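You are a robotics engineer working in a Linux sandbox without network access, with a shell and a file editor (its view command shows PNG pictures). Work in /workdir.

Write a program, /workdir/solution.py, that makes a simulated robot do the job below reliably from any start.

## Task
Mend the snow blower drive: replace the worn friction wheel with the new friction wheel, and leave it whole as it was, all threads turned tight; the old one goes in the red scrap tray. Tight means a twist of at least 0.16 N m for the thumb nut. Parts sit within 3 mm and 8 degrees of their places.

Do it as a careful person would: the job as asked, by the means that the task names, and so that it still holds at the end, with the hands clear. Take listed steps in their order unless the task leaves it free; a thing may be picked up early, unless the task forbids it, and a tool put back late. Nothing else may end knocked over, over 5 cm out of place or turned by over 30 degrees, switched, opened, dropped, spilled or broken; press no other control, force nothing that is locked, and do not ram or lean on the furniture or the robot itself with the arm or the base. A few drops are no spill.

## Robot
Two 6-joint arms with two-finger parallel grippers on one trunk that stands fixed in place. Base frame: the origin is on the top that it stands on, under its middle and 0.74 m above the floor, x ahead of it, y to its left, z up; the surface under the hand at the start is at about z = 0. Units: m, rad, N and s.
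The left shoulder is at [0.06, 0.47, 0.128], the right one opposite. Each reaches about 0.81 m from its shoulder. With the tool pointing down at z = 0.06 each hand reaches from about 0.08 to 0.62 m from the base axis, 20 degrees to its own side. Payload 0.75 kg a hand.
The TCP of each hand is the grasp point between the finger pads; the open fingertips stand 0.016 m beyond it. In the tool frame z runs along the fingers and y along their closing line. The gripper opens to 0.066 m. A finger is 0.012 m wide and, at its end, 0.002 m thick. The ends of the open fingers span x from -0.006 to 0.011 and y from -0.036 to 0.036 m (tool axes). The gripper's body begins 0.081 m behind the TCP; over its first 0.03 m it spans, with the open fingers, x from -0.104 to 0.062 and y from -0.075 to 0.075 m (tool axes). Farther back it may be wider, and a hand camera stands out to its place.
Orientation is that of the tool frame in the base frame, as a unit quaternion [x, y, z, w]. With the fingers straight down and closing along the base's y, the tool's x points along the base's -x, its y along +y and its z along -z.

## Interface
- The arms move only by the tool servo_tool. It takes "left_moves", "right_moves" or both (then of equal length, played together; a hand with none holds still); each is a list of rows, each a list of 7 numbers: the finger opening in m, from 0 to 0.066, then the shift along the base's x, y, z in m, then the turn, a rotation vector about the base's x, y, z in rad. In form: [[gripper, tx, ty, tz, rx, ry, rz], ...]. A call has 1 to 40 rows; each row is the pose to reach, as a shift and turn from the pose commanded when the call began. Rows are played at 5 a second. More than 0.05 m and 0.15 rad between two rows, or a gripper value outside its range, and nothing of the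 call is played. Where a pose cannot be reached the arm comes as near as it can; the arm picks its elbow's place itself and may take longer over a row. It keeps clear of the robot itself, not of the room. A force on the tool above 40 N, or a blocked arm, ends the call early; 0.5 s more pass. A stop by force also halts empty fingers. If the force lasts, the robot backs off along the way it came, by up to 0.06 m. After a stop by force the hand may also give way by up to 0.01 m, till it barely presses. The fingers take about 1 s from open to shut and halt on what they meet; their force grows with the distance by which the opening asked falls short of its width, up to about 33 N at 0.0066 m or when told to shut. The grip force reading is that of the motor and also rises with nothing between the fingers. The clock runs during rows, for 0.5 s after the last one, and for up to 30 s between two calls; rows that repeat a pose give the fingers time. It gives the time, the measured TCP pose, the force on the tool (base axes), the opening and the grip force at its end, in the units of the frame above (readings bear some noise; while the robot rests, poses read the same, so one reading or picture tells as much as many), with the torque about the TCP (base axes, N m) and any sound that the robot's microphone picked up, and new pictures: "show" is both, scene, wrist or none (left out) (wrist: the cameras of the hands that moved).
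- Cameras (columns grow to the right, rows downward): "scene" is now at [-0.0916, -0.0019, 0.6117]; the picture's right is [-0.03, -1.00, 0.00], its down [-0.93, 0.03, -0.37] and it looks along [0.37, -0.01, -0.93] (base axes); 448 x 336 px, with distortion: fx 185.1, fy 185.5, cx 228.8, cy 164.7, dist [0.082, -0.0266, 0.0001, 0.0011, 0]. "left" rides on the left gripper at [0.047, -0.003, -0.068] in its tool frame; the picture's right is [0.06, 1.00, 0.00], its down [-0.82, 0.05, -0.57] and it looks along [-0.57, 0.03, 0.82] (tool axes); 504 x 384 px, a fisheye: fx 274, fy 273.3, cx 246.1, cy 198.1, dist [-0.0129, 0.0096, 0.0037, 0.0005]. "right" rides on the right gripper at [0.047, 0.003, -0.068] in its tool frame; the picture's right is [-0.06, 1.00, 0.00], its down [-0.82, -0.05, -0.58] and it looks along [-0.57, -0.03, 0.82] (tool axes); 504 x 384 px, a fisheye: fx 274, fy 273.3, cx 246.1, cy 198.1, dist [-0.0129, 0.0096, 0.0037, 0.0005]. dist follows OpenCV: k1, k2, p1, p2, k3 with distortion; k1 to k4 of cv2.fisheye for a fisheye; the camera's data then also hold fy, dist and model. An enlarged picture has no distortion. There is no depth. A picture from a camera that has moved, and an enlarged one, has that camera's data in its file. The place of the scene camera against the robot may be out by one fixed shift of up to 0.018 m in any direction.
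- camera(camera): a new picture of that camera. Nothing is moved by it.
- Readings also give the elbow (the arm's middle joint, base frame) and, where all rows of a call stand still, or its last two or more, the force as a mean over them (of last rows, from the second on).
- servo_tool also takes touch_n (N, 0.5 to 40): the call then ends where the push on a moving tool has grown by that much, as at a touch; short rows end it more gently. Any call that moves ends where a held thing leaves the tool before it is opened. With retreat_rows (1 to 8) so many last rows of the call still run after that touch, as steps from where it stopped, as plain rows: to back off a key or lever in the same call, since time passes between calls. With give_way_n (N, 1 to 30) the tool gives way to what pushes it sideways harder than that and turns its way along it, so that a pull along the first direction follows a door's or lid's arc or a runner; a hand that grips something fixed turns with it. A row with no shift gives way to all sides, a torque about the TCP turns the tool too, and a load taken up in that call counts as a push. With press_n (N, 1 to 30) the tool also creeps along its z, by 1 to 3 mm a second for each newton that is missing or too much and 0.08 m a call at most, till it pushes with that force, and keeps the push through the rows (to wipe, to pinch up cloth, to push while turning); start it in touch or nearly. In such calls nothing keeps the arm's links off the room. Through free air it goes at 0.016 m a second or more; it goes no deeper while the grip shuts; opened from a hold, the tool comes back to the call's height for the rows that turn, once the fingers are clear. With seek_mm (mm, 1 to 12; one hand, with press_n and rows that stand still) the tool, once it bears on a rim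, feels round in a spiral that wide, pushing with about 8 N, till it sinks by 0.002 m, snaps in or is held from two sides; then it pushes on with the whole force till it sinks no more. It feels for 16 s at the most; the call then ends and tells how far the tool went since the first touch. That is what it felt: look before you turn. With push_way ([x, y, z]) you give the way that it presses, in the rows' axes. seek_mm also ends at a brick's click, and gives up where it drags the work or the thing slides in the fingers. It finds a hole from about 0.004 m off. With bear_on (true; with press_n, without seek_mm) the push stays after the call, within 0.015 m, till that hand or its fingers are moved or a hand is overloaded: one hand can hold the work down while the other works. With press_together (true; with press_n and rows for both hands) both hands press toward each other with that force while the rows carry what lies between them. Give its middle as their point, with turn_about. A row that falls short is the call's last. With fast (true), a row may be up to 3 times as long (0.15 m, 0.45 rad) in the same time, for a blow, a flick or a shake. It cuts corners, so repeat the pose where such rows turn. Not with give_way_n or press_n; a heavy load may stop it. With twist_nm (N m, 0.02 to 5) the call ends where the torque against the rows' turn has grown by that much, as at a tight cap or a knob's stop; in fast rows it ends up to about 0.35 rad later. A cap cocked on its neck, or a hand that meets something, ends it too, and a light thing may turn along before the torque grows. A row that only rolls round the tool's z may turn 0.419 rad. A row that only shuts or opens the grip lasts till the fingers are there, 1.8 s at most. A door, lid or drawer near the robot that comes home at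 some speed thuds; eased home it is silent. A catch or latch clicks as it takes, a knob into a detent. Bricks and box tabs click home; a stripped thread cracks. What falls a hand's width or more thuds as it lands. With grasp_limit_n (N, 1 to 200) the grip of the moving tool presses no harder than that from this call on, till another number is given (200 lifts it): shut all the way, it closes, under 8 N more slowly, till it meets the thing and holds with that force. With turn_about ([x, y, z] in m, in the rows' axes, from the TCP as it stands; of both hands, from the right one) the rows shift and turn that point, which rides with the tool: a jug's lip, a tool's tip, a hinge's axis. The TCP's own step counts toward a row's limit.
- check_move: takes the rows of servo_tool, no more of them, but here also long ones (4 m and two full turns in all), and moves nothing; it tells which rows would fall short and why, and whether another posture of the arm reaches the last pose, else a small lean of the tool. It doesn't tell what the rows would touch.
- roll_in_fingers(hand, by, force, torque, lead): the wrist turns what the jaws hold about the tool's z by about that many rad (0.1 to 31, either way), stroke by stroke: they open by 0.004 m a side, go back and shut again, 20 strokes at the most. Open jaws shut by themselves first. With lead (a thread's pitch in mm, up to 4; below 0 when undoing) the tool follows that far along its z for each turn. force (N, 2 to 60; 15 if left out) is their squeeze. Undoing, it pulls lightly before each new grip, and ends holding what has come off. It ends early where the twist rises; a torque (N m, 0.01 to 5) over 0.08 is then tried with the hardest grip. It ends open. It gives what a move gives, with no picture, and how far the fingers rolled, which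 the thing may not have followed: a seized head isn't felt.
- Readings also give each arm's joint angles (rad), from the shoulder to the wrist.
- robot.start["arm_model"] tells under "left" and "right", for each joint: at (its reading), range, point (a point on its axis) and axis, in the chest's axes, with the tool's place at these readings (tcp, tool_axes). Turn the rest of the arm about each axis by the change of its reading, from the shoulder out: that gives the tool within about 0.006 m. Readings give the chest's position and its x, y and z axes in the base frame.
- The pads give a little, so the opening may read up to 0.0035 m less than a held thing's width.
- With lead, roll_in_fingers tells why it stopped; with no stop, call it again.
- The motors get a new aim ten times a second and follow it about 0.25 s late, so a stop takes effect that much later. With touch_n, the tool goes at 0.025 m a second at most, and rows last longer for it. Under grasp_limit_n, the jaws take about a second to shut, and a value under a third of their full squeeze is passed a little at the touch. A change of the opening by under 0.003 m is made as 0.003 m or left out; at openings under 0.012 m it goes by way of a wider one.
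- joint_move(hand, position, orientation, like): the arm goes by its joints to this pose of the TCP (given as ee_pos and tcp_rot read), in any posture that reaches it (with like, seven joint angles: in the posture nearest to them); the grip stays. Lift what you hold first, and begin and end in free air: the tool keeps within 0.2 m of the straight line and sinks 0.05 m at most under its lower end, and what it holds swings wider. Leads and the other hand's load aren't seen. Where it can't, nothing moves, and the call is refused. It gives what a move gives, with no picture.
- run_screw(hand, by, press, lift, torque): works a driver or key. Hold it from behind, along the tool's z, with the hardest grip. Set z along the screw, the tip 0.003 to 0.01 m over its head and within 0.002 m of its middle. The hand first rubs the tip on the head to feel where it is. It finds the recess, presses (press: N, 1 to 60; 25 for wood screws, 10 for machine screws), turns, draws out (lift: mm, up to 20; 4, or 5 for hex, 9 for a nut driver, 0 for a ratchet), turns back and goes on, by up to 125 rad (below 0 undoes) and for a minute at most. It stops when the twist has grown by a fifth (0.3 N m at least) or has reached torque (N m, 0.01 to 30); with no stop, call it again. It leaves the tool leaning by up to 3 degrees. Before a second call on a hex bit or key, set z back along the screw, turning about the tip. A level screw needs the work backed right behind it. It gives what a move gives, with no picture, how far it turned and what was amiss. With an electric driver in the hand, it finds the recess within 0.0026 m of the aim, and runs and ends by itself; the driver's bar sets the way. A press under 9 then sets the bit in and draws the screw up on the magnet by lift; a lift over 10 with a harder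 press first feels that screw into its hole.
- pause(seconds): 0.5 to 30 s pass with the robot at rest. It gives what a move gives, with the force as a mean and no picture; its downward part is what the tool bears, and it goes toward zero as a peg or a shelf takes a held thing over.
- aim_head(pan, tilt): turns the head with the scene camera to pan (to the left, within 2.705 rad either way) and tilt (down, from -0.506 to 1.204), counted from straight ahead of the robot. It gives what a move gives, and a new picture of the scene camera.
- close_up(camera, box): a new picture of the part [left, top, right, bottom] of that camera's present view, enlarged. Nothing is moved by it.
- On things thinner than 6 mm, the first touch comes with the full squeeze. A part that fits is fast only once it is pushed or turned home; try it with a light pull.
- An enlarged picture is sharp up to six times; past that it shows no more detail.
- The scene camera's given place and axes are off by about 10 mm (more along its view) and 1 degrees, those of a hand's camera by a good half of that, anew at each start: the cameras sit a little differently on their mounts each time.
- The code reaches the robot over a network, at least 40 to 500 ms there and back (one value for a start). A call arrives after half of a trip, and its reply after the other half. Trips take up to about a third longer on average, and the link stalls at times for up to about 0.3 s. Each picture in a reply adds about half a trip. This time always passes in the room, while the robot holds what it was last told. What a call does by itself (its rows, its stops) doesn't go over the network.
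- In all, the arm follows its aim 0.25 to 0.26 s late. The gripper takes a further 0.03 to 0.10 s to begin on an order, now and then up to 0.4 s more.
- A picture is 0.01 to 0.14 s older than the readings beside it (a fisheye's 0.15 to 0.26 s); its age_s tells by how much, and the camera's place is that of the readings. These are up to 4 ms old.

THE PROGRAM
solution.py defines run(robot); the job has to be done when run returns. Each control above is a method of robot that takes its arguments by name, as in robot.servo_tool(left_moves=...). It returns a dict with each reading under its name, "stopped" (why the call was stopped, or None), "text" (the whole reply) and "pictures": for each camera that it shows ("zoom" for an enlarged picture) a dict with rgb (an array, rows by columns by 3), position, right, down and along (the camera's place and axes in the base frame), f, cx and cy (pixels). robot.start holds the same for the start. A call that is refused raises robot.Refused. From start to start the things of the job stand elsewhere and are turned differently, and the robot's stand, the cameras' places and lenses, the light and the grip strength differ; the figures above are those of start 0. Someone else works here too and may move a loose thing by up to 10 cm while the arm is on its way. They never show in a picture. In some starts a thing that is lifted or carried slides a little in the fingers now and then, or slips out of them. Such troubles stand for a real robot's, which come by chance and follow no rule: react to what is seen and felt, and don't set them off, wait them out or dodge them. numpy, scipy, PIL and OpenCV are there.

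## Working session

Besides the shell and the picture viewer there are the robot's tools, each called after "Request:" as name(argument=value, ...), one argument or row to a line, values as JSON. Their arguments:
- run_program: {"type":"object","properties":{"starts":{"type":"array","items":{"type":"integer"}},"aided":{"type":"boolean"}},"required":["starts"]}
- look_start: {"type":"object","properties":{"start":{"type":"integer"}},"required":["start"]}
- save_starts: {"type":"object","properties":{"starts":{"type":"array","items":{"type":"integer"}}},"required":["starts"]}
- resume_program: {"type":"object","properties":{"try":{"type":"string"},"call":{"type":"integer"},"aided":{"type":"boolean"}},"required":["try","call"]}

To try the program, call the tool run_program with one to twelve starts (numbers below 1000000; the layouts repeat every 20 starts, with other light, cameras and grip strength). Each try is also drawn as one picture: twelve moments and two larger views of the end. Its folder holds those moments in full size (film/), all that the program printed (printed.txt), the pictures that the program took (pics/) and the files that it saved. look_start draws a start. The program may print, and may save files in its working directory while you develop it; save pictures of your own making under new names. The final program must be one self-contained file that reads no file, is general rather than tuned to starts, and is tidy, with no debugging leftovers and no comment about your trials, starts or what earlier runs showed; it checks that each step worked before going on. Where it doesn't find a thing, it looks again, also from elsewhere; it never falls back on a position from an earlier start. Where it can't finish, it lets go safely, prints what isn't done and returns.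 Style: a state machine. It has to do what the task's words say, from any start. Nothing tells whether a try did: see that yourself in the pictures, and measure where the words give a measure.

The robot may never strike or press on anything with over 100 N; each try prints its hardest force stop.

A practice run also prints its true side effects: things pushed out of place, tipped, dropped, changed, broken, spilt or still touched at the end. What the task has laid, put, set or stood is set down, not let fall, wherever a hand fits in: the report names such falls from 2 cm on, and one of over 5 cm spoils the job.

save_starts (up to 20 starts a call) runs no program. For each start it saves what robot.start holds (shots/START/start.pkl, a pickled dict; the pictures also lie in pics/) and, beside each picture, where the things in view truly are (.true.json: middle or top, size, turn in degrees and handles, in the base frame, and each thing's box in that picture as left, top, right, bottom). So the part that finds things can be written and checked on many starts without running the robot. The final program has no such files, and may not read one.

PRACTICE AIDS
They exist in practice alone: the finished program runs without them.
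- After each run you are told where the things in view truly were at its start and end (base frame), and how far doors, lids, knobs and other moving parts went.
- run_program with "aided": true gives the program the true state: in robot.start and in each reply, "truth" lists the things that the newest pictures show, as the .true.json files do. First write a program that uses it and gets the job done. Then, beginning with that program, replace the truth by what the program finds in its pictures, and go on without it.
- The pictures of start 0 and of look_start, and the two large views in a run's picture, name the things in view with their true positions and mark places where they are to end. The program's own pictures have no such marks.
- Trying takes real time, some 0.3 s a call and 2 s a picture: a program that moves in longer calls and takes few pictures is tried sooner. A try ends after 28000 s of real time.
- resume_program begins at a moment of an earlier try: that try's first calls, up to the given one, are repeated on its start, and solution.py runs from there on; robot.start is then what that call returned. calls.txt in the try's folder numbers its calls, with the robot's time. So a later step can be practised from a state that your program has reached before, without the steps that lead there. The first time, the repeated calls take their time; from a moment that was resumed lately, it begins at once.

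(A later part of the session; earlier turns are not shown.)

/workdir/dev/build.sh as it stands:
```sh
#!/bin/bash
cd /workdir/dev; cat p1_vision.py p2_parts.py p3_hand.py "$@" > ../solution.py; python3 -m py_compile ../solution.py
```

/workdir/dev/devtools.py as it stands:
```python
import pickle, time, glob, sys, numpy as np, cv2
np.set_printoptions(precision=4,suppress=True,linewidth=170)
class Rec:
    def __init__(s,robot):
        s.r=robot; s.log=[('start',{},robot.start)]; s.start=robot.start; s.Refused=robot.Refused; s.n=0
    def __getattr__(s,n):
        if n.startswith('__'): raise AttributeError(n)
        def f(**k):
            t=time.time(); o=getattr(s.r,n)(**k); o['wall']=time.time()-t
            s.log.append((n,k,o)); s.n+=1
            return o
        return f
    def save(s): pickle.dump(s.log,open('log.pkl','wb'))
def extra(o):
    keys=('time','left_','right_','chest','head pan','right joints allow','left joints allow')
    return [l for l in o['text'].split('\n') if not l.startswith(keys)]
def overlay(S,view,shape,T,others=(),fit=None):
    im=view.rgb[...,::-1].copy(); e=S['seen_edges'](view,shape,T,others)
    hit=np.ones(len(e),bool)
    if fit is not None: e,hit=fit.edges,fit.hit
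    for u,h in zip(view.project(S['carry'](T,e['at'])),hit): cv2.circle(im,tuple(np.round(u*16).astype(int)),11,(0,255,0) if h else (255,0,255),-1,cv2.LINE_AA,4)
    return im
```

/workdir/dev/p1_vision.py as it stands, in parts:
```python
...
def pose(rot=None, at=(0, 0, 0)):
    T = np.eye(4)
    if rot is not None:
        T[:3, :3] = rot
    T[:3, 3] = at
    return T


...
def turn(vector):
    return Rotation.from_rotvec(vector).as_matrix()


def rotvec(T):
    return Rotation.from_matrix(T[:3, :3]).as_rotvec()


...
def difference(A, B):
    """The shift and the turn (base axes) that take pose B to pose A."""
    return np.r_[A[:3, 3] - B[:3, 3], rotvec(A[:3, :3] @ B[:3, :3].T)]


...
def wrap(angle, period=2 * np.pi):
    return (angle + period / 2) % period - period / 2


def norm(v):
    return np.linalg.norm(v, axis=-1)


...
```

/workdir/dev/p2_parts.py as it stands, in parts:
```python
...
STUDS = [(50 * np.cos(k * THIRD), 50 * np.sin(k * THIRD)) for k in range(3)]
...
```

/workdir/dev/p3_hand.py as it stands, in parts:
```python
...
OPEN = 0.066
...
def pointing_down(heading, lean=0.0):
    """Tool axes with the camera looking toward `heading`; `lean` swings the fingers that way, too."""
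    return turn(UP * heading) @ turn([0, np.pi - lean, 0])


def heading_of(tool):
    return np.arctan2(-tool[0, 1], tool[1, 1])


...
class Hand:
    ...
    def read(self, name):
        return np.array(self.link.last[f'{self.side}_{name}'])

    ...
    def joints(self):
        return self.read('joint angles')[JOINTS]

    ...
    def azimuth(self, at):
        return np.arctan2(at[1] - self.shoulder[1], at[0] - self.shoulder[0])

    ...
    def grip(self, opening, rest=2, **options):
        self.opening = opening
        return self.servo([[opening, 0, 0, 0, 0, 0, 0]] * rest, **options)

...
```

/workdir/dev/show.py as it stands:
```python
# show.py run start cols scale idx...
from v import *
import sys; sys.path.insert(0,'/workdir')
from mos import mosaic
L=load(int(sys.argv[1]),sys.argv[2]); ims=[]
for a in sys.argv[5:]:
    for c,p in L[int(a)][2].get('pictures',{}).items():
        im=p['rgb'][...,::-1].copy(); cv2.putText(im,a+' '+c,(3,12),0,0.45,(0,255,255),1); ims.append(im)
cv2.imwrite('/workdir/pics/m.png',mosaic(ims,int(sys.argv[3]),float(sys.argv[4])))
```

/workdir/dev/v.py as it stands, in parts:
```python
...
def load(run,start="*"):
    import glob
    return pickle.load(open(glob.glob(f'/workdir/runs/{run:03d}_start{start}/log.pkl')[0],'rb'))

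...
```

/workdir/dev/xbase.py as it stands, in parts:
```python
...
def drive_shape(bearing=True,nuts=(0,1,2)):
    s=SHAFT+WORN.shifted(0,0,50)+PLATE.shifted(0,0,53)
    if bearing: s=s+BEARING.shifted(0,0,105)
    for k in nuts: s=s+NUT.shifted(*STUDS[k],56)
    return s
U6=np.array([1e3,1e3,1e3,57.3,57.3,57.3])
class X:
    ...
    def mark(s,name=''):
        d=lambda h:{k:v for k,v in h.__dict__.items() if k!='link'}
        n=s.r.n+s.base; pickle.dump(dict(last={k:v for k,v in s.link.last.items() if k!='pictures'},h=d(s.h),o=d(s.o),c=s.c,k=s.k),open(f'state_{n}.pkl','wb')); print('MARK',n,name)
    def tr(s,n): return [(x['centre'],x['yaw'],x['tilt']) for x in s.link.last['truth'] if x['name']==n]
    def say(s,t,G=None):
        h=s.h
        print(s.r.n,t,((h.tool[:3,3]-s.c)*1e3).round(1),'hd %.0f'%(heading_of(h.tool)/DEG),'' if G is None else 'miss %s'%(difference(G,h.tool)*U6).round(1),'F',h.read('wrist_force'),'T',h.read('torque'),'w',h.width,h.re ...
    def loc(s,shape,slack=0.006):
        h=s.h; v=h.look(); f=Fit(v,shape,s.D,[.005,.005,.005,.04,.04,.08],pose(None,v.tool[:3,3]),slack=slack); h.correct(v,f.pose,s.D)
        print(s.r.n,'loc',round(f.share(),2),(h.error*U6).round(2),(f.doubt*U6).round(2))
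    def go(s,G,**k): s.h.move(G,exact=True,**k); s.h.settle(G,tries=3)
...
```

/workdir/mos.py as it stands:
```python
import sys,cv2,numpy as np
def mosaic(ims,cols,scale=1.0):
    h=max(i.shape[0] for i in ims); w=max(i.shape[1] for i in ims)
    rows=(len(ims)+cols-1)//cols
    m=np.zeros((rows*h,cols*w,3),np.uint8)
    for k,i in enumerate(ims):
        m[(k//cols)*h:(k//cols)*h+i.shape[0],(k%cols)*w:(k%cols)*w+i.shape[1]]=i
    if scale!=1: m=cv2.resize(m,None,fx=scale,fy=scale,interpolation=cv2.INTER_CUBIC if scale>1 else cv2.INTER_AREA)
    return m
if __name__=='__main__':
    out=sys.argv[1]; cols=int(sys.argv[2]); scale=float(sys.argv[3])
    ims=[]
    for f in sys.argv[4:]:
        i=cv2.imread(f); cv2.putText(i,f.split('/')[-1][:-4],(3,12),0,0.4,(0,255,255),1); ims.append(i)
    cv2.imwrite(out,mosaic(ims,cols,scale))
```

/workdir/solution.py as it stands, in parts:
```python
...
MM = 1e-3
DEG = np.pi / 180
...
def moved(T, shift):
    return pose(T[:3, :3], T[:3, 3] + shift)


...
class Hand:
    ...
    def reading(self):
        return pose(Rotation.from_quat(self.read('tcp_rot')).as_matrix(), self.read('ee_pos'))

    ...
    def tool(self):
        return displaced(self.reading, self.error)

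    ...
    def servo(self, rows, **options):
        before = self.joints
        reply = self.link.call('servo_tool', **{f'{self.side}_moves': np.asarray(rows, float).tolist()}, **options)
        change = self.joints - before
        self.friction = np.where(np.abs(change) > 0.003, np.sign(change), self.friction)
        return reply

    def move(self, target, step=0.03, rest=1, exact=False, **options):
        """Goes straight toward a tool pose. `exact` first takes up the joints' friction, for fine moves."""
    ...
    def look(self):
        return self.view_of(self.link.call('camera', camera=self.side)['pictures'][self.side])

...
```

```bash
cd /workdir; ls runs; cat runs/007_start0/printed.txt | cut -c1-260; cat runs/007_start0/calls.txt | cut -c1-150; cat shots/0/pics/000_scene.true.json | head -80
```

```text
002_start1
003_start3
004_start0
005_start12
005_start14
005_start2
006_start0
007_start0
6 loc 0.7 [ 2.53  1.5  -1.33 -0.91 -0.99  2.92] [0.16 0.16 0.18 0.1  0.1  0.13]
10 hover [  2.    1.9 143. ] hd 58 miss [-0.4  0.7  2.   0.2 -0.2  0. ] F [ 1.5  1.5 -0.3] T [-0.02  0.03 -0.04] w 0.0661 0.0  []
11 loc 0.78 [ 2.06  1.55 -1.05 -0.86 -1.05  2.92] [0.09 0.1  0.14 0.08 0.08 0.11]
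12 down [  1.1   2.4 121.1] hd 58 miss [ 0.5  0.2 -0.1  0.1  0.1 -0.1] F [-0.2  0.7  1. ] T [ 0.01  0.02 -0.05] w 0.0661 0.0  []
13 grip [  1.6   2.6 120.7] hd 58 miss [ 0.  -0.   0.3  0.1  0.3 -0.2] F [ 1.2 -1.   3.6] T [-0.01 -0.02 -0.06] w 0.0389 32.7  []
14 lift [ -0.7  -0.  141.1] hd 58  F [ 0.7 -0.3 -2.5] T [ 0.01 -0.04 -0.02] w 0.0389 33.4  ['heard: pop']
17 touch [  79.2 -168.8   20.3] hd 58  F [-1.5  0.   0. ] T [ 0.03 -0.04  0.01] w 0.0 24.2 stopped in row 6 (right hand): the force on the tool changed by as muc ["stopped in row 6 (right hand): the force on the tool changed by as much as was asked; the comman
MARK 20 bearing parked
22 loc 0.69 [ 3.67  0.87 -0.58 -0.73 -0.93  3.02] [0.38 0.42 0.34 0.25 0.22 0.14]
27 loc 0.68 [ 3.56  0.71 -0.96 -0.19 -0.78  3.46] [0.15 0.17 0.21 0.2  0.16 0.1 ]
29 down [-25.1 -43.4  88.5] hd 10 miss [ 0.1  0.1  0.5  0.   0.2 -0. ] F [0.  0.4 1.3] T [-0.02  0.06 -0.01] w 0.0356 0.0  []
30 loc 0.65 [ 2.91  1.18 -1.   -0.45 -0.77  3.51] [0.11 0.09 0.17 0.17 0.14 0.11]
MARK 30 at nut
31 turn 0 wall 1.1 t 49.1 [-23.4 -45.1  87.9] hd 110  F [ 3.6  1.4 -4.1] T [ 0.21 -0.5  -0.05] w 0.0254 33.2  []
    [([0.265, -0.143, 0.073], 9.0, 0)]
Traceback (most recent call last):
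  File "solution.py", line 590, in run
    try: main(r)
         ~~~~^^^
  File "solution.py", line 619, in main
    h.opening=0.034; rep=h.servo(rows)
                         ~~~~~~~^^^^^^
  File "solution.py", line 477, in servo
    reply = self.link.call('servo_tool', **{f'{self.side}_moves': np.asarray(rows, float).tolist()}, **options)
  File "solution.py", line 554, in call
    reply = getattr(self.robot, name)(**arguments)
  File "/workdir/dev/devtools.py", line 9, in f
    t=time.time(); o=getattr(s.r,n)(**k); o['wall']=time.time()-t
                     ~~~~~~~~~~~~~~^^^^^
Refused: row 2 steps farther than a row can; nothing moved
1 1.9 s servo_tool
2 2.3 s camera
3 4.6 s servo_tool
4 5.0 s camera
5 8.0 s servo_tool
6 8.4 s camera
7 10.0 s servo_tool
8 11.4 s servo_tool
9 12.9 s servo_tool
10 14.2 s servo_tool
11 14.7 s camera
12 16.8 s servo_tool
13 18.5 s servo_tool
14 20.6 s servo_tool
15 23.2 s servo_tool
16 25.3 s servo_tool
17 27.4 s servo_tool
18 29.5 s servo_tool
19 31.6 s servo_tool
20 33.1 s servo_tool
21 35.6 s servo_tool
22 36.0 s camera
23 37.8 s servo_tool
24 39.1 s servo_tool
25 40.4 s servo_tool
26 41.8 s servo_tool
27 42.3 s camera
28 44.5 s servo_tool
29 45.8 s servo_tool
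30 46.2 s camera
31 49.1 s servo_tool
32 49.5 s camera
{"time_s": 0.0, "things": [{"name": "new friction wheel", "centre": [0.067, -0.276, 0.012], "size": [0.151, 0.151, 0.024], "yaw": 172.0, "tilt": 0, "foot_top_z": [0.0, 0.024], "box": [287, 166, 336, 212]}, {"name": "clamp plate", "centre": [0.29, -0.1, 0.061], "size": [0.123, 0.123, 0.016], "yaw": -90.0, "tilt": 0, "foot_top_z": [0.053, 0.069], "box": [238, 109, 272, 138]}, {"name": "thumb nut", "centre": [0.34, -0.1, 0.073], "size": [0.027, 0.027, 0.033], "yaw": -90.0, "tilt": 0, "foot_top_z": [0.056, 0.089], "box": [251, 102, 259, 110]}, {"name": "thumb nut", "centre": [0.265, -0.057, 0.073], "size": [0.027, 0.027, 0.033], "yaw": -90.0, "tilt": 0, "foot_top_z": [0.056, 0.089], "box": [240, 121, 248, 132]}, {"name": "thumb nut", "centre": [0.265, -0.143, 0.073], "size": [0.027, 0.027, 0.033], "yaw": -90.0, "tilt": 0, "foot_top_z": [0.056, 0.089], "box": [266, 121, 274, 131]}, {"name": "ball bearing", "centre": [0.29, -0.1, 0.111], "size": [0.04, 0.04, 0.012], "yaw": -90.0, "tilt": 0, "foot_top_z": [0.105, 0.117], "box": [251, 107, 264, 120]}, {"name": "worn friction wheel", "centre": [0.29, -0.1, 0.062], "size": [0.151, 0.151, 0.024], "yaw": -90.0, "tilt": 0, "foot_top_z": [0.05, 0.074], "box": [234, 104, 278, 143]}, {"name": "scrap", "top": [0.28, 0.17, 0.004], "size": [0.184, 0.184], "yaw": -90.0}, {"name": "red scrap tray", "centre": [0.28, 0.17, 0.013], "size": [0.19, 0.19, 0.025], "yaw": -90.0, "tilt": 0, "foot_top_z": [0.0, 0.025], "box": [150, 109, 208, 158]}, {"name": "leaflet", "centre": [0.534, 0.114, 0.133], "size": [0.42, 0.193, 0.265], "yaw": -82.0, "tilt": 0, "foot_top_z": [0.0, 0.265], "box": [110, -10, 255, 106]}]}
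```

View /workdir/start0/pics/000_scene.png

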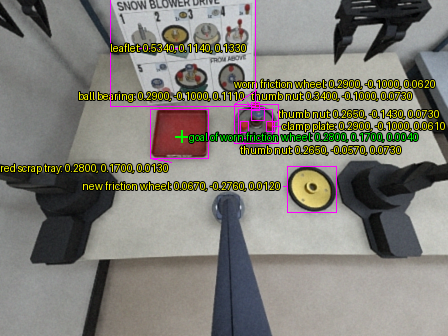

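```bash
cd /workdir/dev; python3 -c "
from v import *
from devtools import extra
L=load(7)
for i in range(13,20):
    o=L[i][2]; print(i,L[i][0],o.get('right_ee_pos'),o.get('right_width'),o.get('right_grasp_force'),o.get('right_wrist_force'),o['stopped'],extra(o)); print('   ',np.array(L[i][1]['right_moves'])[[0,-1]],len(L[i][1]['right_moves']),[ (t['name'],t['centre'],t['tilt']) for t in o['truth'] if 'bear' in t['name']])
"; ls ../runs/007_start0 ../runs/007_start0/film
```

```text
13 servo_tool [0.2895, -0.099, 0.1218] 0.0389 32.7 [1.2, -1.0, 3.6] None []
    [[0. 0. 0. 0. 0. 0. 0.]
 [0. 0. 0. 0. 0. 0. 0.]] 2 [('ball bearing', [0.29, -0.1, 0.111], 0)]
14 servo_tool [0.2872, -0.1016, 0.1422] 0.0389 33.4 [0.7, -0.3, -2.5] None ['heard: pop']
    [[ 0.      0.     -0.      0.0071  0.0005  0.0009 -0.0008]
 [ 0.      0.     -0.      0.0353  0.0023  0.0043 -0.0039]] 6 [('ball bearing', [0.288, -0.103, 0.132], 2)]
15 servo_tool [0.3539, -0.2344, 0.1587] 0.0 23.6 [-0.8, 0.4, 0.1] stopped in row 6 (right hand): the held thing left the tool; the commanded pose is now the measured one ['stopped in row 6 (right hand): the held thing left the tool; the commanded pose is now the measured one']
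    [[ 0.      0.0115 -0.0243  0.0013  0.005  -0.0027 -0.0009]
 [ 0.      0.0807 -0.17    0.0089  0.0349 -0.0192 -0.0061]] 8 [('ball bearing', [0.384, -0.288, 0.006], 0)]
16 servo_tool [0.3683, -0.2698, 0.0363] 0.0 23.9 [0.7, 1.2, -0.3] None []
    [[ 0.      0.0028 -0.0074 -0.0255 -0.004  -0.0001  0.0002]
 [ 0.      0.014  -0.0372 -0.1276 -0.0199 -0.0006  0.0008]] 6 [('ball bearing', [0.384, -0.288, 0.006], 0)]
17 servo_tool [0.3671, -0.2704, 0.0214] 0.0 24.2 [-1.5, 0.0, 0.0] stopped in row 6 (right hand): the force on the tool changed by as much as was asked; the commanded pose now lies on the row's line, as far along as the tool got ["stopped in row 6 (right hand): the force on the tool changed by as much as was asked; the commanded pose now lies on the row's line, as far along as the tool got"]
    [[ 0.     -0.     -0.0002 -0.0039 -0.0009  0.0014  0.0001]
 [ 0.     -0.0004 -0.0018 -0.0352 -0.0085  0.0122  0.0008]] 10 [('ball bearing', [0.384, -0.288, 0.006], 0)]
18 servo_tool [0.3658, -0.2704, 0.0215] 0.0497 0.1 [-0.5, 0.3, -0.1] None []
    [[0.05 0.   0.   0.   0.   0.   0.  ]
 [0.05 0.   0.   0.   0.   0.   0.  ]] 2 [('ball bearing', [0.405, -0.301, 0.006], 0)]
19 servo_tool [0.3682, -0.2685, 0.164] 0.0497 0.1 [-0.1, -1.0, -1.9] None []
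    [[ 0.05  0.    0.    0.03 -0.   -0.   -0.  ]
 [ 0.05  0.    0.    0.15 -0.   -0.   -0.  ]] 6 [('ball bearing', [0.405, -0.301, 0.006], 0)]
../runs/007_start0:
calls.txt
film
film.png
log.pkl
pics
printed.txt
solution.py
state_20.pkl
state_30.pkl

../runs/007_start0/film:
00_0s.png
01_5s.png
02_11s.png
03_11s.png
04_17s.png
05_23s.png
06_30s.png
07_36s.png
08_42s.png
09_42s.png
10_49s.png
11_50s.png
```

```bash
cd /workdir; stat -c '%w %y %n' runs/005_*/log.pkl runs/005_*/solution.py runs/005_*/printed.txt runs/006*/log.pkl runs/007*/log.pkl runs/002*/printed.txt; cd dev; python3 -c "
from v import *
for s in (12,14,2):
    L=load(5,s); print(s,sum(l[2].get('wall',0) for l in L),L[-1][2].get('time'),len(L))
"
cat > x2.py <<'EOF'
def run(robot):
    r=Rec(robot)
    try: main(r)
    finally: r.save()
def main(r):
    x=X(r,(7,30)); h=x.h; c=x.c
    A=100*DEG; rise=1.25*MM*100/360
    for k in range(40):
        ax=-h.reading[:3,2]
        rows=[[0,0,0,0,0,0,0]]+[[0,0,0,0,*(ax*A*i/5)] for i in range(1,6)]+[[0,0,0,0.003,*(ax*A)]]*2
        z0=h.tool[2,3]; h.opening=0; rep=h.servo(rows); x.say('turn %d wall %.1f t %.1f'%(k,rep['wall'],rep['time']))
        print('   ',[t for t in x.tr('thumb nut') if t[0][1]<c[1]-0.02])
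        if h.tool[2,3]>z0+0.0035: 
            x.mark('rose'); h.move(moved(h.tool,[0,0,0.008])); x.say('pull')
            if h.tool[2,3]>z0+0.008: break
            h.move(moved(h.tool,[0,0,-0.006]))
        rows=[[0.034,0,0,0,0,0,0]]+[[0.034,0,0,-0.003+rise,0,0,0]]+[[0.034,0,0,-0.003+rise,*(-ax*A*i/5)] for i in range(1,6)]
        h.opening=0.034; rep=h.servo(rows)
        x.say('   back wall %.1f t %.1f'%(rep['wall'],rep['time']))
    h.move(moved(h.tool,[0,0,0.02])); h.look(); print(x.tr('thumb nut')); x.mark('end')
EOF
./build.sh xbase.py x2.py
```

```text
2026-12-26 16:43:07.654707027 +0000 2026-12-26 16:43:07.694707028 +0000 runs/005_start12/log.pkl
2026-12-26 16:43:10.226707121 +0000 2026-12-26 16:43:10.238707121 +0000 runs/005_start14/log.pkl
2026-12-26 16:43:09.478707093 +0000 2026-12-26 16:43:09.490707094 +0000 runs/005_start2/log.pkl
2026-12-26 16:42:15.270705112 +0000 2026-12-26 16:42:15.273672524 +0000 runs/005_start12/solution.py
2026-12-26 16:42:14.566705086 +0000 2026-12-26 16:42:14.569836826 +0000 runs/005_start14/solution.py
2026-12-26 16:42:15.430705118 +0000 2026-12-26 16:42:15.434308784 +0000 runs/005_start2/solution.py
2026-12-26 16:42:15.531676689 +0000 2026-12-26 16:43:05.779832484 +0000 runs/005_start12/printed.txt
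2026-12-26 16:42:14.853675159 +0000 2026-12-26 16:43:08.224756988 +0000 runs/005_start14/printed.txt
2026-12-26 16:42:15.717474278 +0000 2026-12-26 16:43:07.627778144 +0000 runs/005_start2/printed.txt
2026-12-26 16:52:21.390727265 +0000 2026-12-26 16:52:21.398727265 +0000 runs/006_start0/log.pkl
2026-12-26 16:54:29.318731941 +0000 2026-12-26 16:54:29.326731941 +0000 runs/007_start0/log.pkl
12 51.8013699054718 None 49
14 55.05825901031494 None 49
2 53.42521548271179 None 49stat: cannot statx 'runs/002*/printed.txt': No such file or directory
```

Request:
resume_program(
  try="007_start0",
  call=30,
  aided=true,
)

```text
start 0: the program ran to its end; ended at 164 s after 46 calls; force stops 0; side effects: fw nut2 is still touched; picture: runs/008_start0/film.png
truly, at the start (base frame, m): new friction wheel middle [0.067, -0.276, 0.012], turned 172.0 degrees; clamp plate middle [0.29, -0.1, 0.061], turned -90.0 degrees; thumb nut middle [0.34, -0.1, 0.073], turned -90.0 degrees; thumb nut middle [0.265, -0.057, 0.073], turned -90.0 degrees; thumb nut middle [0.265, -0.143, 0.073], turned -90.0 degrees; ball bearing middle [0.29, -0.1, 0.111], turned -90.0 degrees; worn friction wheel middle [0.29, -0.1, 0.062], turned -90.0 degrees; scrap top [0.28, 0.17, 0.004], turned -90.0 degrees; red scrap tray middle [0.28, 0.17, 0.013], turned -90.0 degrees; leaflet middle [0.534, 0.114, 0.133], turned -82.0 degrees
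truly, at the end (base frame, m): new friction wheel middle [0.067, -0.276, 0.012], turned 172.0 degrees; clamp plate middle [0.29, -0.1, 0.061], turned -90.0 degrees; thumb nut middle [0.34, -0.1, 0.073], turned -90.0 degrees; thumb nut middle [0.265, -0.057, 0.073], turned -90.0 degrees; thumb nut middle [0.259, -0.145, 0.107], turned -61.0 degrees; ball bearing middle [0.405, -0.301, 0.006], turned -99.0 degrees; worn friction wheel middle [0.29, -0.1, 0.062], turned -90.0 degrees; scrap top [0.28, 0.17, 0.004], turned -90.0 degrees; red scrap tray middle [0.28, 0.17, 0.013], turned -90.0 degrees; leaflet middle [0.534, 0.114, 0.133], turned -82.0 degrees
 118.6 [-23.  -45.4  84.7] hd 110  F [ 4.2  3.5 -7.8] T [ 0.2  -0.49 -0.08] w 0.0238 33.0  []
    [([0.265, -0.143, 0.078], -139.0, 0)]
28    back wall 0.6 t 121.1 [-26.3 -43.7  84.9] hd 11  F [ 1.1  3.2 -0.3] T [-0.01  0.05  0.  ] w 0.0338 0.0  []
29 turn 14 wall 0.7 t 123.8 [-23.  -45.6  84.8] hd 109  F [ 3.8  4.5 -8.8] T [ 0.26 -0.46 -0.08] w 0.0236 32.6  []
    [([0.265, -0.143, 0.078], -39.0, 0)]
30    back wall 0.7 t 126.4 [-27.1 -44.2  85. ] hd 11  F [ 1.4  1.2 -1.2] T [ 0.07 -0.03  0.04] w 0.0337 0.1  []
31 turn 15 wall 0.7 t 129.3 [-22.8 -46.1  85.1] hd 109  F [ 4.4  3.4 -7.8] T [ 0.12 -0.46 -0.06] w 0.0238 32.9  []
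    [([0.265, -0.143, 0.078], 60.0, 0)]
32    back wall 0.6 t 131.9 [-26.5 -44.3  85.1] hd 10  F [ 1.7  1.5 -0.7] T [0.05 0.   0.05] w 0.0337 0.1  []
33 turn 16 wall 0.8 t 134.7 [-22.9 -46.   85.1] hd 109  F [ 5.6  4.3 -8.6] T [ 0.13 -0.42 -0.1 ] w 0.0236 33.3  []
    [([0.265, -0.143, 0.079], 160.0, 0)]
34    back wall 0.6 t 137.2 [-26.7 -44.5  85.5] hd 10  F [ 2.1  1.8 -0.3] T [0.01 0.05 0.01] w 0.0335 0.0  []
35 turn 17 wall 0.7 t 139.9 [-22.6 -46.3  85.6] hd 110  F [ 4.6  3.2 -8.2] T [ 0.15 -0.64 -0.11] w 0.0236 33.5  []
    [([0.265, -0.143, 0.079], -101.0, 0)]
36    back wall 0.7 t 142.4 [-26.9 -44.1  85.5] hd 10  F [ 2.2  2.2 -1.3] T [-0.01  0.    0.04] w 0.0337 0.2  []
37 turn 18 wall 0.7 t 145.1 [-22.9 -45.6  86. ] hd 110  F [  5.3   4.  -10.3] T [ 0.17 -0.53 -0.05] w 0.0236 33.4  []
    [([0.265, -0.143, 0.079], -1.0, 0)]
38    back wall 0.6 t 147.6 [-26.4 -44.4  86.4] hd 10  F [ 1.9  3.1 -0.1] T [0.   0.03 0.02] w 0.0337 0.0  []
39 turn 19 wall 0.9 t 150.3 [-22.8 -46.2  86.4] hd 110  F [ 4.3  2.6 -8.5] T [ 0.17 -0.53 -0.03] w 0.0236 32.9  []
    [([0.265, -0.143, 0.08], 100.0, 0)]
40    back wall 0.6 t 152.8 [-26.2 -44.   86.5] hd 10  F [ 2.5  3.3 -1.2] T [0.01 0.04 0.01] w 0.0335 0.0  []
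41 turn 20 wall 0.7 t 155.6 [-23.  -45.7  86.8] hd 109  F [ 4.6  3.5 -8.5] T [ 0.19 -0.48 -0.06] w 0.0238 33.2  []
    [([0.265, -0.143, 0.08], -161.0, 0)]
42    back wall 0.7 t 158.1 [-26.9 -44.2  86.8] hd 11  F [1.8 2.2 0.4] T [-0.04  0.01  0.  ] w 0.0337 0.1  []
43 turn 21 wall 0.7 t 160.8 [-23.7 -46.8  92.5] hd 109  F [ 2.  -0.8  1.1] T [ 0.04 -0.19 -0.01] w 0.0234 32.7  []
    [([0.264, -0.144, 0.086], -61.0, 2)]
MARK 73 rose
44 pull [-28.3 -48.   95.1] hd 109  F [-1.  -0.4 -2.3] T [ 0.   -0.02 -0.03] w 0.0234 32.0  []
[([0.34, -0.1, 0.073], -90.0, 0), ([0.265, -0.057, 0.073], -90.0, 0), ([0.259, -0.145, 0.107], -61.0, 4)]
MARK 76 end
```

```bash
cd /workdir; head -42 runs/008_start0/printed.txt | cut -c1-200; cd dev; python3 show.py 8 0 1 1.5 45
```

```text
1 turn 0 wall 1.0 t 49.1 [-23.3 -45.2  87.8] hd 110  F [ 2.4 -0.1 -4.2] T [ 0.25 -0.45 -0.03] w 0.0254 33.0  []
    [([0.265, -0.143, 0.073], 10.0, 0)]
2    back wall 0.7 t 51.6 [-26.3 -43.9  85.9] hd 11  F [0.1 1.  0.8] T [-0.03  0.04  0.02] w 0.0344 0.0  []
3 turn 1 wall 1.0 t 54.3 [-23.  -45.4  86.1] hd 110  F [ 2.8  1.8 -5.9] T [ 0.26 -0.5  -0.05] w 0.0254 33.0  []
    [([0.265, -0.143, 0.074], 109.0, 0)]
4    back wall 0.7 t 56.9 [-26.8 -43.5  85.4] hd 11  F [ 0.6  0.5 -0.4] T [ 0.03 -0.04  0.02] w 0.0344 0.0  []
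5 turn 2 wall 1.0 t 59.6 [-22.9 -46.1  86.2] hd 110  F [ 4.3  1.2 -2.9] T [ 0.13 -0.62 -0.05] w 0.0254 32.8  []
    [([0.265, -0.143, 0.074], -152.0, 0)]
6    back wall 0.7 t 62.1 [-26.7 -44.1  83.3] hd 11  F [ 0.2  0.  -0.6] T [0.03 0.04 0.02] w 0.0344 0.0  []
7 turn 3 wall 1.0 t 64.8 [-22.7 -46.2  84.1] hd 109  F [ 5.   2.7 -4.4] T [ 0.1  -0.29 -0.07] w 0.0254 32.7  []
    [([0.265, -0.143, 0.074], -53.0, 0)]
8    back wall 0.7 t 67.3 [-26.4 -44.5  82.1] hd 10  F [ 2.3  2.1 -0.3] T [0.02 0.   0.01] w 0.0344 0.1  []
9 turn 4 wall 1.0 t 70.3 [-22.8 -45.8  82. ] hd 109  F [ 4.7  3.5 -8.3] T [ 0.28 -0.57 -0.08] w 0.0239 32.9  []
    [([0.265, -0.143, 0.075], 47.0, 0)]
10    back wall 0.7 t 72.9 [-26.9 -44.6  81.7] hd 10  F [ 1.   1.6 -1. ] T [ 0.   -0.03  0.06] w 0.0338 0.1  []
11 turn 5 wall 0.9 t 75.6 [-22.9 -45.8  82.1] hd 109  F [ 5.3  3.8 -8.2] T [ 0.17 -0.59 -0.01] w 0.0238 32.9  []
    [([0.265, -0.143, 0.075], 146.0, 0)]
12    back wall 0.7 t 78.1 [-27.  -43.7  82.4] hd 10  F [1.2 1.5 0.2] T [0.   0.02 0.01] w 0.0337 0.1  []
13 turn 6 wall 0.7 t 80.8 [-22.9 -45.7  82.3] hd 109  F [ 5.   4.8 -8. ] T [ 0.18 -0.47 -0.03] w 0.0238 32.5  []
    [([0.265, -0.143, 0.075], -115.0, 0)]
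14    back wall 0.7 t 83.3 [-26.7 -43.6  82.5] hd 10  F [ 2.   2.5 -0.8] T [0.01 0.   0.01] w 0.0338 0.1  []
15 turn 7 wall 0.8 t 86.0 [-23.1 -45.9  82.4] hd 109  F [ 4.5  2.4 -6.9] T [ 0.25 -0.52 -0.1 ] w 0.0236 33.0  []
    [([0.265, -0.143, 0.076], -15.0, 0)]
16    back wall 0.7 t 88.5 [-27.1 -44.1  83.2] hd 10  F [ 1.9  3.3 -0.7] T [-0.05  0.04  0.02] w 0.0337 0.0  []
17 turn 8 wall 0.8 t 91.3 [-22.7 -46.3  83.1] hd 110  F [ 4.5  1.8 -7.6] T [ 0.17 -0.53 -0.06] w 0.0238 33.0  []
    [([0.265, -0.143, 0.076], 84.0, 0)]
18    back wall 0.7 t 93.8 [-26.7 -43.3  83.1] hd 11  F [1.8 2.3 0.6] T [-0.02  0.04  0.04] w 0.0338 0.2  []
19 turn 9 wall 0.8 t 96.5 [-22.9 -46.   83.8] hd 110  F [ 5.   4.1 -9.2] T [ 0.26 -0.63 -0.09] w 0.0239 33.6  []
    [([0.265, -0.143, 0.076], -176.0, 0)]
20    back wall 0.9 t 99.7 [-26.5 -44.2  83.7] hd 11  F [ 1.7  2.3 -0.5] T [-0.04  0.03  0.01] w 0.0338 0.1  []
21 turn 10 wall 0.7 t 102.4 [-23.2 -45.3  83.7] hd 109  F [ 4.8  4.4 -8.7] T [ 0.22 -0.54 -0.08] w 0.0238 33.2  []
    [([0.265, -0.143, 0.077], -77.0, 0)]
22    back wall 0.8 t 105.0 [-26.4 -44.   83.8] hd 11  F [1.8 1.5 0.4] T [0.01 0.   0.03] w 0.0338 0.0  []
23 turn 11 wall 0.8 t 107.9 [-23.  -45.7  84. ] hd 110  F [ 4.   4.2 -8.4] T [ 0.23 -0.48 -0.05] w 0.0238 32.6  []
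    [([0.265, -0.143, 0.077], 22.0, 0)]
24    back wall 0.8 t 110.6 [-26.5 -44.7  83.9] hd 10  F [ 0.7  1.  -0.8] T [ 0.02 -0.01  0.04] w 0.0337 0.0  []
25 turn 12 wall 0.7 t 113.3 [-22.6 -46.7  84.2] hd 110  F [ 3.6  3.6 -9.5] T [ 0.25 -0.67 -0.03] w 0.0236 33.1  []
    [([0.265, -0.143, 0.077], 122.0, 0)]
26    back wall 0.6 t 115.9 [-26.5 -44.3  84.5] hd 10  F [ 1.6  2.7 -0.5] T [-0.04  0.    0.04] w 0.0335 0.0  []
27 turn 13 wall 0.9 t 118.6 [-23.  -45.4  84.7] hd 110  F [ 4.2  3.5 -7.8] T [ 0.2  -0.49 -0.08] w 0.0238 33.0  []
    [([0.265, -0.143, 0.078], -139.0, 0)]
28    back wall 0.6 t 121.1 [-26.3 -43.7  84.9] hd 11  F [ 1.1  3.2 -0.3] T [-0.01  0.05  0.  ] w 0.0338 0.0  []Traceback (most recent call last):
  File "/workdir/dev/show.py", line 9, in <module>
    cv2.imwrite('/workdir/pics/m.png',mosaic(ims,int(sys.argv[3]),float(sys.argv[4])))
                                      ~~~~~~^^^^^^^^^^^^^^^^^^^^^^^^^^^^^^^^^^^^^^^^^
  File "/workdir/mos.py", line 3, in mosaic
    h=max(i.shape[0] for i in ims); w=max(i.shape[1] for i in ims)
ValueError: max() iterable argument is empty
```

View /workdir/pics/m.png

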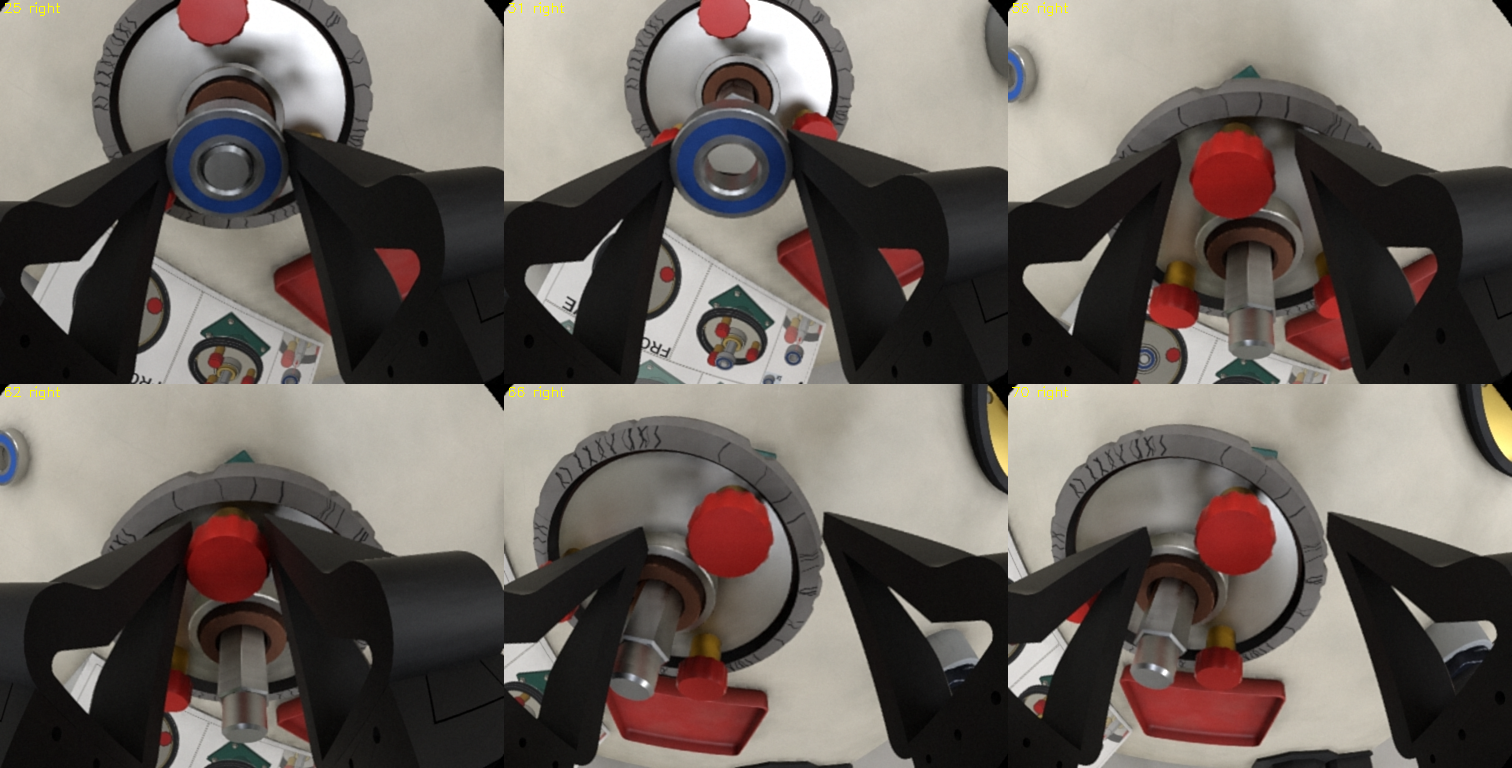

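```bash
cd /workdir/dev; python3 show.py 8 0 1 1.6 46
```

```text
(no output)
```

View /workdir/pics/m.png

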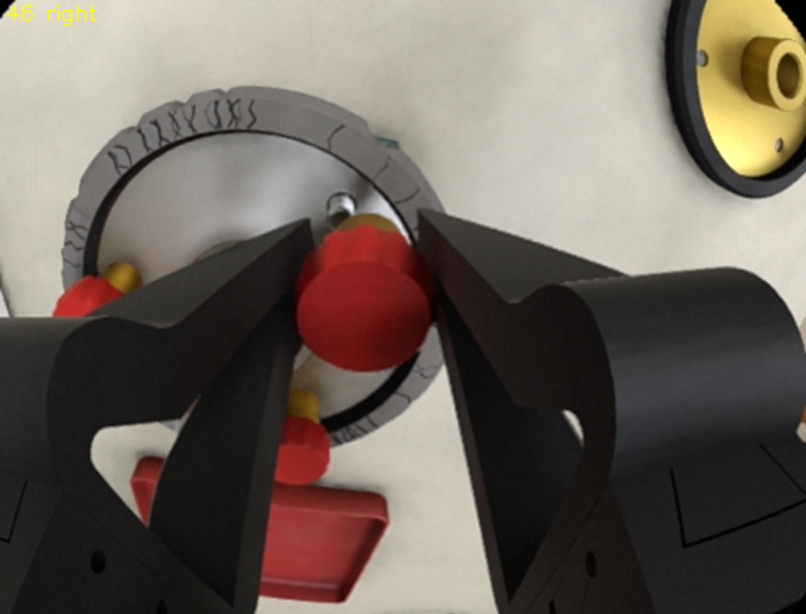

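```bash
cd /workdir/dev; cat > a4.py <<'EOF'
from v import *
import json
s=pickle.load(open('../shots/0/start.pkl','rb')); print(s['arm_model']['right']['range'], s['arm_model']['left']['range'])
for k in range(20):
    T={t['name']:t for t in json.load(open(f'../shots/{k}/pics/000_scene.true.json'))['things']}
    c=np.array(T['ball bearing']['centre'][:2]); L=T['leaflet']; a=np.radians(L['yaw']); ex_=np.array([np.cos(a),np.sin(a)]); ey=np.array([-ex_[1],ex_[0]])
    def clear(P):
        d=P[:,:2]-L['centre'][:2]; u=np.abs(d@ex_)-L['size'][0]/2; w=np.abs(d@ey)-L['size'][1]/2*(1-P[:,2]/L['size'][2])
        return np.hypot(np.maximum(u,0),np.maximum(w,0)).min()+min(0,np.maximum(u,w).min())
    out=[]
    for pts in ([[-.104,0]],[[x,y] for x in np.linspace(-.104,.062,10) for y in np.linspace(-.075,.075,10)]):
      m=[]
      for h in np.radians(np.arange(-50,51,10)):
        R=np.array([[np.cos(h),-np.sin(h)],[np.sin(h),np.cos(h)]]); P=c+[.05,0]+(np.array(pts)*[-1,1])@R.T
        m.append(clear(np.c_[P,np.full(len(P),0.165)]))
      out.append(round(min(m)*1e3))
    print(k,c,np.array(L['centre'][:2])-c,L['yaw'],L['size'],out)
EOF
python3 a4.py
```

```text
[[-3.05433, 3.05433], [-1.81514, 1.22173], [0.0, 0.0], [0.03491, 3.10669], [-3.05433, 3.05433], [-1.8326, 2.19911], [-3.05433, 3.05433]] [[-3.05433, 3.05433], [-1.81514, 1.22173], [0.0, 0.0], [0.03491, 3.10669], [-3.05433, 3.05433], [-1.8326, 2.19911], [-3.05433, 3.05433]]
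0 [ 0.29 -0.1 ] [0.244 0.214] -82.0 [0.42, 0.193, 0.265] [82, 57]
1 [0.29 0.  ] [0.227 0.139] -87.0 [0.42, 0.193, 0.265] [44, 19]
2 [ 0.29 -0.05] [0.232 0.155] -82.0 [0.42, 0.193, 0.265] [61, 37]
3 [ 0.34 -0.1 ] [0.214 0.222] -94.0 [0.42, 0.193, 0.265] [11, -10]
4 [0.24 0.  ] [0.223 0.149] -88.0 [0.42, 0.193, 0.265] [38, 14]
5 [0.29 0.05] [0.262 0.219] -89.0 [0.42, 0.193, 0.265] [76, 51]
6 [0.24 0.  ] [0.243 0.251] -86.0 [0.42, 0.193, 0.265] [72, 48]
7 [0.29 0.  ] [0.217 0.214] -86.0 [0.42, 0.193, 0.265] [41, 17]
8 [ 0.19 -0.05] [0.235 0.297] -81.0 [0.42, 0.193, 0.265] [97, 72]
9 [0.29 0.05] [0.25 0.24] -89.0 [0.42, 0.193, 0.265] [66, 43]
10 [0.24 0.  ] [0.238 0.259] -87.0 [0.42, 0.193, 0.265] [66, 41]
11 [0.24 0.  ] [0.263 0.316] -89.0 [0.42, 0.193, 0.265] [105, 82]
12 [ 0.34 -0.05] [0.245 0.173] -97.0 [0.42, 0.193, 0.265] [32, 8]
13 [0.29 0.05] [0.242 0.292] -80.0 [0.42, 0.193, 0.265] [104, 81]
14 [ 0.29 -0.05] [0.234 0.171] -93.0 [0.42, 0.193, 0.265] [35, 10]
15 [0.29 0.05] [0.221 0.338] -93.0 [0.42, 0.193, 0.265] [76, 51]
16 [ 0.19 -0.05] [0.238 0.337] -83.0 [0.42, 0.193, 0.265] [113, 88]
17 [ 0.19 -0.05] [0.201 0.286] -91.0 [0.42, 0.193, 0.265] [32, 7]
18 [0.24 0.  ] [0.241 0.314] -88.0 [0.42, 0.193, 0.265] [88, 64]
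19 [ 0.24 -0.1 ] [0.256 0.242] -90.0 [0.42, 0.193, 0.265] [69, 45]
```

View /workdir/runs/008_start0/film.png

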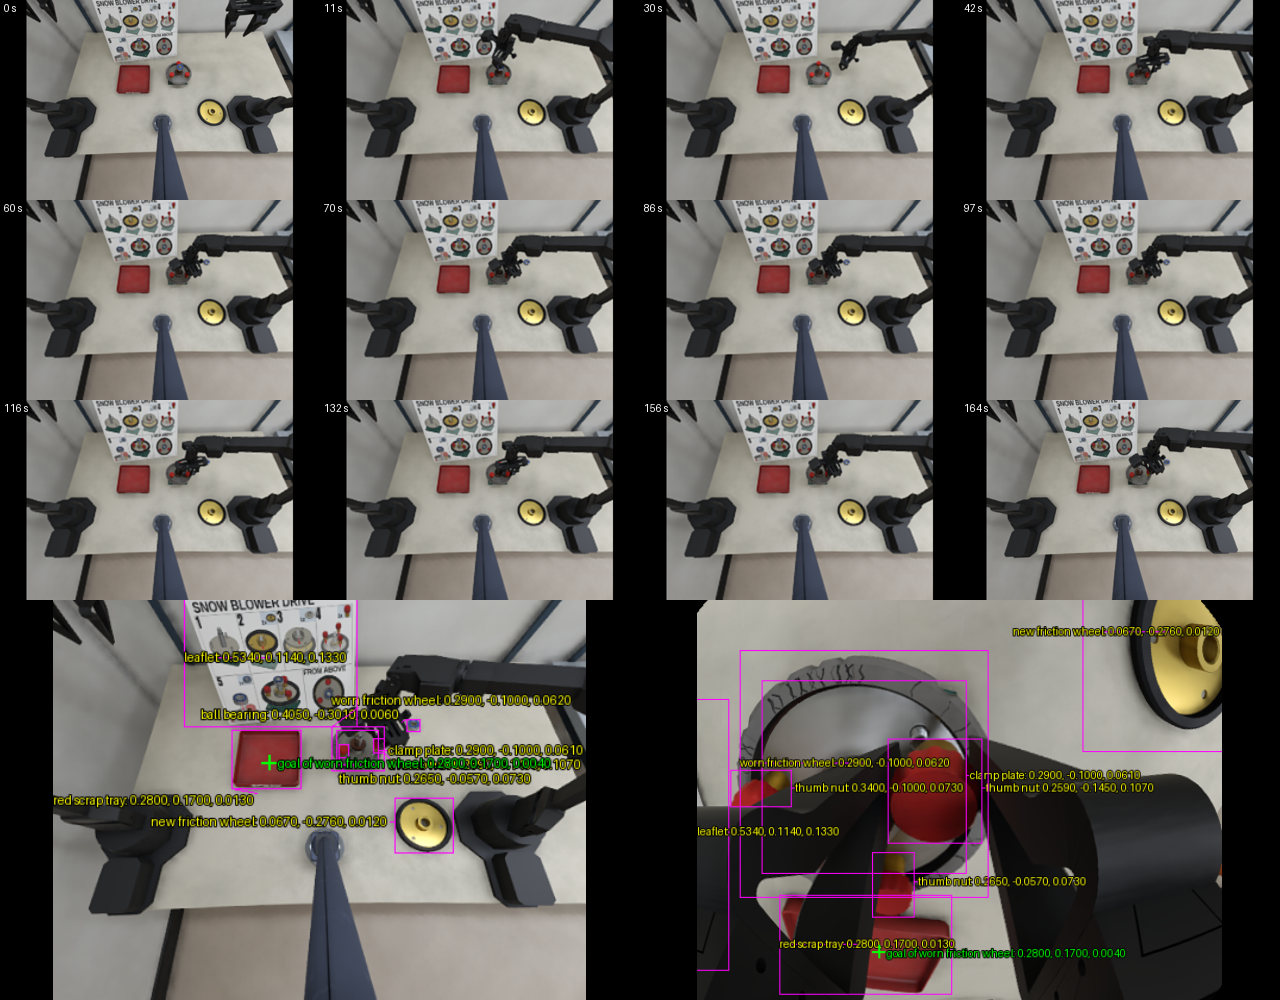

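```bash
cd /workdir/dev; cat >> xbase.py <<'EOF'
def roll_rows(opening,shift,axis,angle,pre=np.zeros(3)):
    n=int(np.ceil(abs(angle)/0.4))
    return [[opening,*shift,*rotvec(pose(turn(axis*angle*k/n)@turn(pre)))] for k in range(1,n+1)]
def swing(h,n,c):
    az=h.azimuth(n); out=np.arctan2(*(n-c)[1::-1]); best=None
    for mid in (out+np.pi,out):
        d=wrap(mid-az); lo,hi=max(d-50*DEG,-163*DEG),min(d+50*DEG,163*DEG)
        if hi-lo>80*DEG and (best is None or np.cos(mid)<best[0]): best=(np.cos(mid),az+lo,az+hi)
    return best[1:]
def turn_to(h,hd):
    az=h.joints[0]; a=wrap(hd-az)-wrap(heading_of(h.tool)-az)
    if abs(a)>0.3: h.servo(roll_rows(h.opening,[0,0,0],-h.reading[:3,2],a))
def unscrew(x,k,S):
    h=x.h; n=x.c+np.r_[STUDS[k],0]*MM; lo,hi=swing(h,n,x.c); A=hi-lo; print('swing',lo/DEG,hi/DEG)
    turn_to(h,lo); h.opening=0.036
    at=lambda z:pose(pointing_down(lo),n+[0,0,z])@pose(None,[-0.0025,0,0])
    h.move(at(0.15)); x.loc(S,0.01); x.go(at(0.112)); x.loc(S); x.go(at(0.0895),step=0.01); x.say('down',at(0.0895))
    z=0.0895; rise=1.25*MM*A/2/np.pi; ax=-h.reading[:3,2]
    for i in range(40):
        m=difference(at(z),h.tool)*0.5; z0=h.tool[2,3]
        rows=[[0.034,*m],[0,*m]]+roll_rows(0,m[:3],ax,A,m[3:]); last=np.array(rows[-1]); last[3]+=0.004; rows+=[last]*2
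        h.opening=0; rep=h.servo(rows); dz=h.tool[2,3]-z0; F=h.read('wrist_force')
        print(i,'miss',(m*2*U6).round(1),'dz %.1f'%(dz*1e3),F,h.read('torque'),h.width,[t for t in x.tr('thumb nut') if norm(t[0][:2]-n[:2])<0.02],extra(rep))
        if dz>0.003 or F[2]>-2:
            h.servo([[0,0,0,0.006,0,0,0]]*2); x.say('pull')
            if h.tool[2,3]>z0+0.006: break
            h.servo([[0,0,0,-0.006,0,0,0]])
        s=[0,0,rise-0.004]; z+=rise
        h.opening=0.034; h.servo([[0.034,0,0,0,0,0,0],[0.034,*s,0,0,0]]+roll_rows(0.034,s,ax,-A))
    h.move(moved(h.tool,[0,0,0.03]),step=0.01); x.say('off')
def park(x,p,ztouch,hd=None):
    h=x.h; h.move(pose(h.tool[:3,:3],np.r_[h.tool[:2,3],max(0.135+ztouch,h.tool[2,3])]))
    if hd is None: hd=h.azimuth(p)
    turn_to(h,hd); P=pose(pointing_down(hd),np.r_[p,0.135+ztouch]); h.move(P); x.say('over')
    if h.width<0.005: print('LOST'); return
    h.move(moved(P,[0,0,-0.12])); h.move(moved(P,[0,0,-0.15]),step=0.004,touch_n=4); x.say('touch')
    h.grip(min(OPEN,h.width+0.016)); h.move(moved(h.tool,[0,0,0.04]),step=0.015); h.look(); h.move(moved(P,[0,0,0]))
def photos(x,c,hds,zs,name):
    h=x.h; h.grip(OPEN); i=x.r.n+1; idx=[]
    for hd in hds:
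        turn_to(h,hd)
        for z in zs:
            h.move(pose(pointing_down(hd),np.r_[c[:2],z])); h.look(); idx.append(x.r.n)
    print('PHOTOS',name,idx)
EOF
cat > x2.py <<'EOF'
def run(robot):
    r=Rec(robot)
    try: main(r)
    finally: r.save()
def main(r):
    x=X(r,(8,76)); h=x.h; c=x.c
    park(x,c[:2]+[0.0,-0.14],0.027)
    unscrew(x,0,drive_shape(False,(0,1))); park(x,c[:2]+[0.05,-0.14],0.033); x.mark('nut0 parked')
    unscrew(x,1,drive_shape(False,(1,))); park(x,c[:2]+[-0.05,-0.14],0.033); x.mark('nuts parked')
    az=h.azimuth(c)
    photos(x,c,[az-1,az+1,az],[0.17,0.14],'plate stage')
    S=drive_shape(False,())
    G=pose(pointing_down(az),c+[0,0,0.11])@pose(None,[-0.003,0,0]); x.go(G); h.look()
    G=moved(G,[0,0,-0.037]); x.go(G,step=0.01); x.say('at collar',G); h.look(); x.mark('at collar')
    h.grip(0.0); x.say('grip'); h.move(moved(G,[0,0,0.025]),step=0.005); x.say('lift'); h.look(); h.move(moved(G,[0,0,0.085]),step=0.01); x.say('lift'); h.look(); print(x.tr('clamp plate'))
    park(x,np.array([0.29,-0.37]),0.02); x.mark('plate parked')
    photos(x,np.array([0.29,-0.37]),[h.azimuth([0.29,-0.37])+a for a in (1,0)],[0.07,0.12],'plate alone')
    h.move(moved(h.tool,[0,0,0.05]))
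    photos(x,c,[az-1,az+1,az],[0.17,0.14],'wheel stage')
    G=pose(pointing_down(az),c+[0,0,0.11])@pose(None,[-0.003,0,0]); x.go(G); h.look()
    G=moved(G,[0,0,-0.035]); x.go(G,step=0.01); x.say('at hub',G); h.look(); x.mark('at hub')
    h.grip(0.0); x.say('grip'); h.move(moved(G,[0,0,0.025]),step=0.005); x.say('lift'); h.look(); h.move(moved(G,[0,0,0.095]),step=0.01); x.say('lift'); h.look(); print(x.tr('worn friction wheel'))
    park(x,np.array([0.13,-0.08]),0.025); x.mark('worn parked')
    photos(x,c,[az-1,az+1,az],[0.17,0.14],'bare stage'); x.mark('end')
EOF
./build.sh xbase.py x2.py
```

```text
(no output)
```

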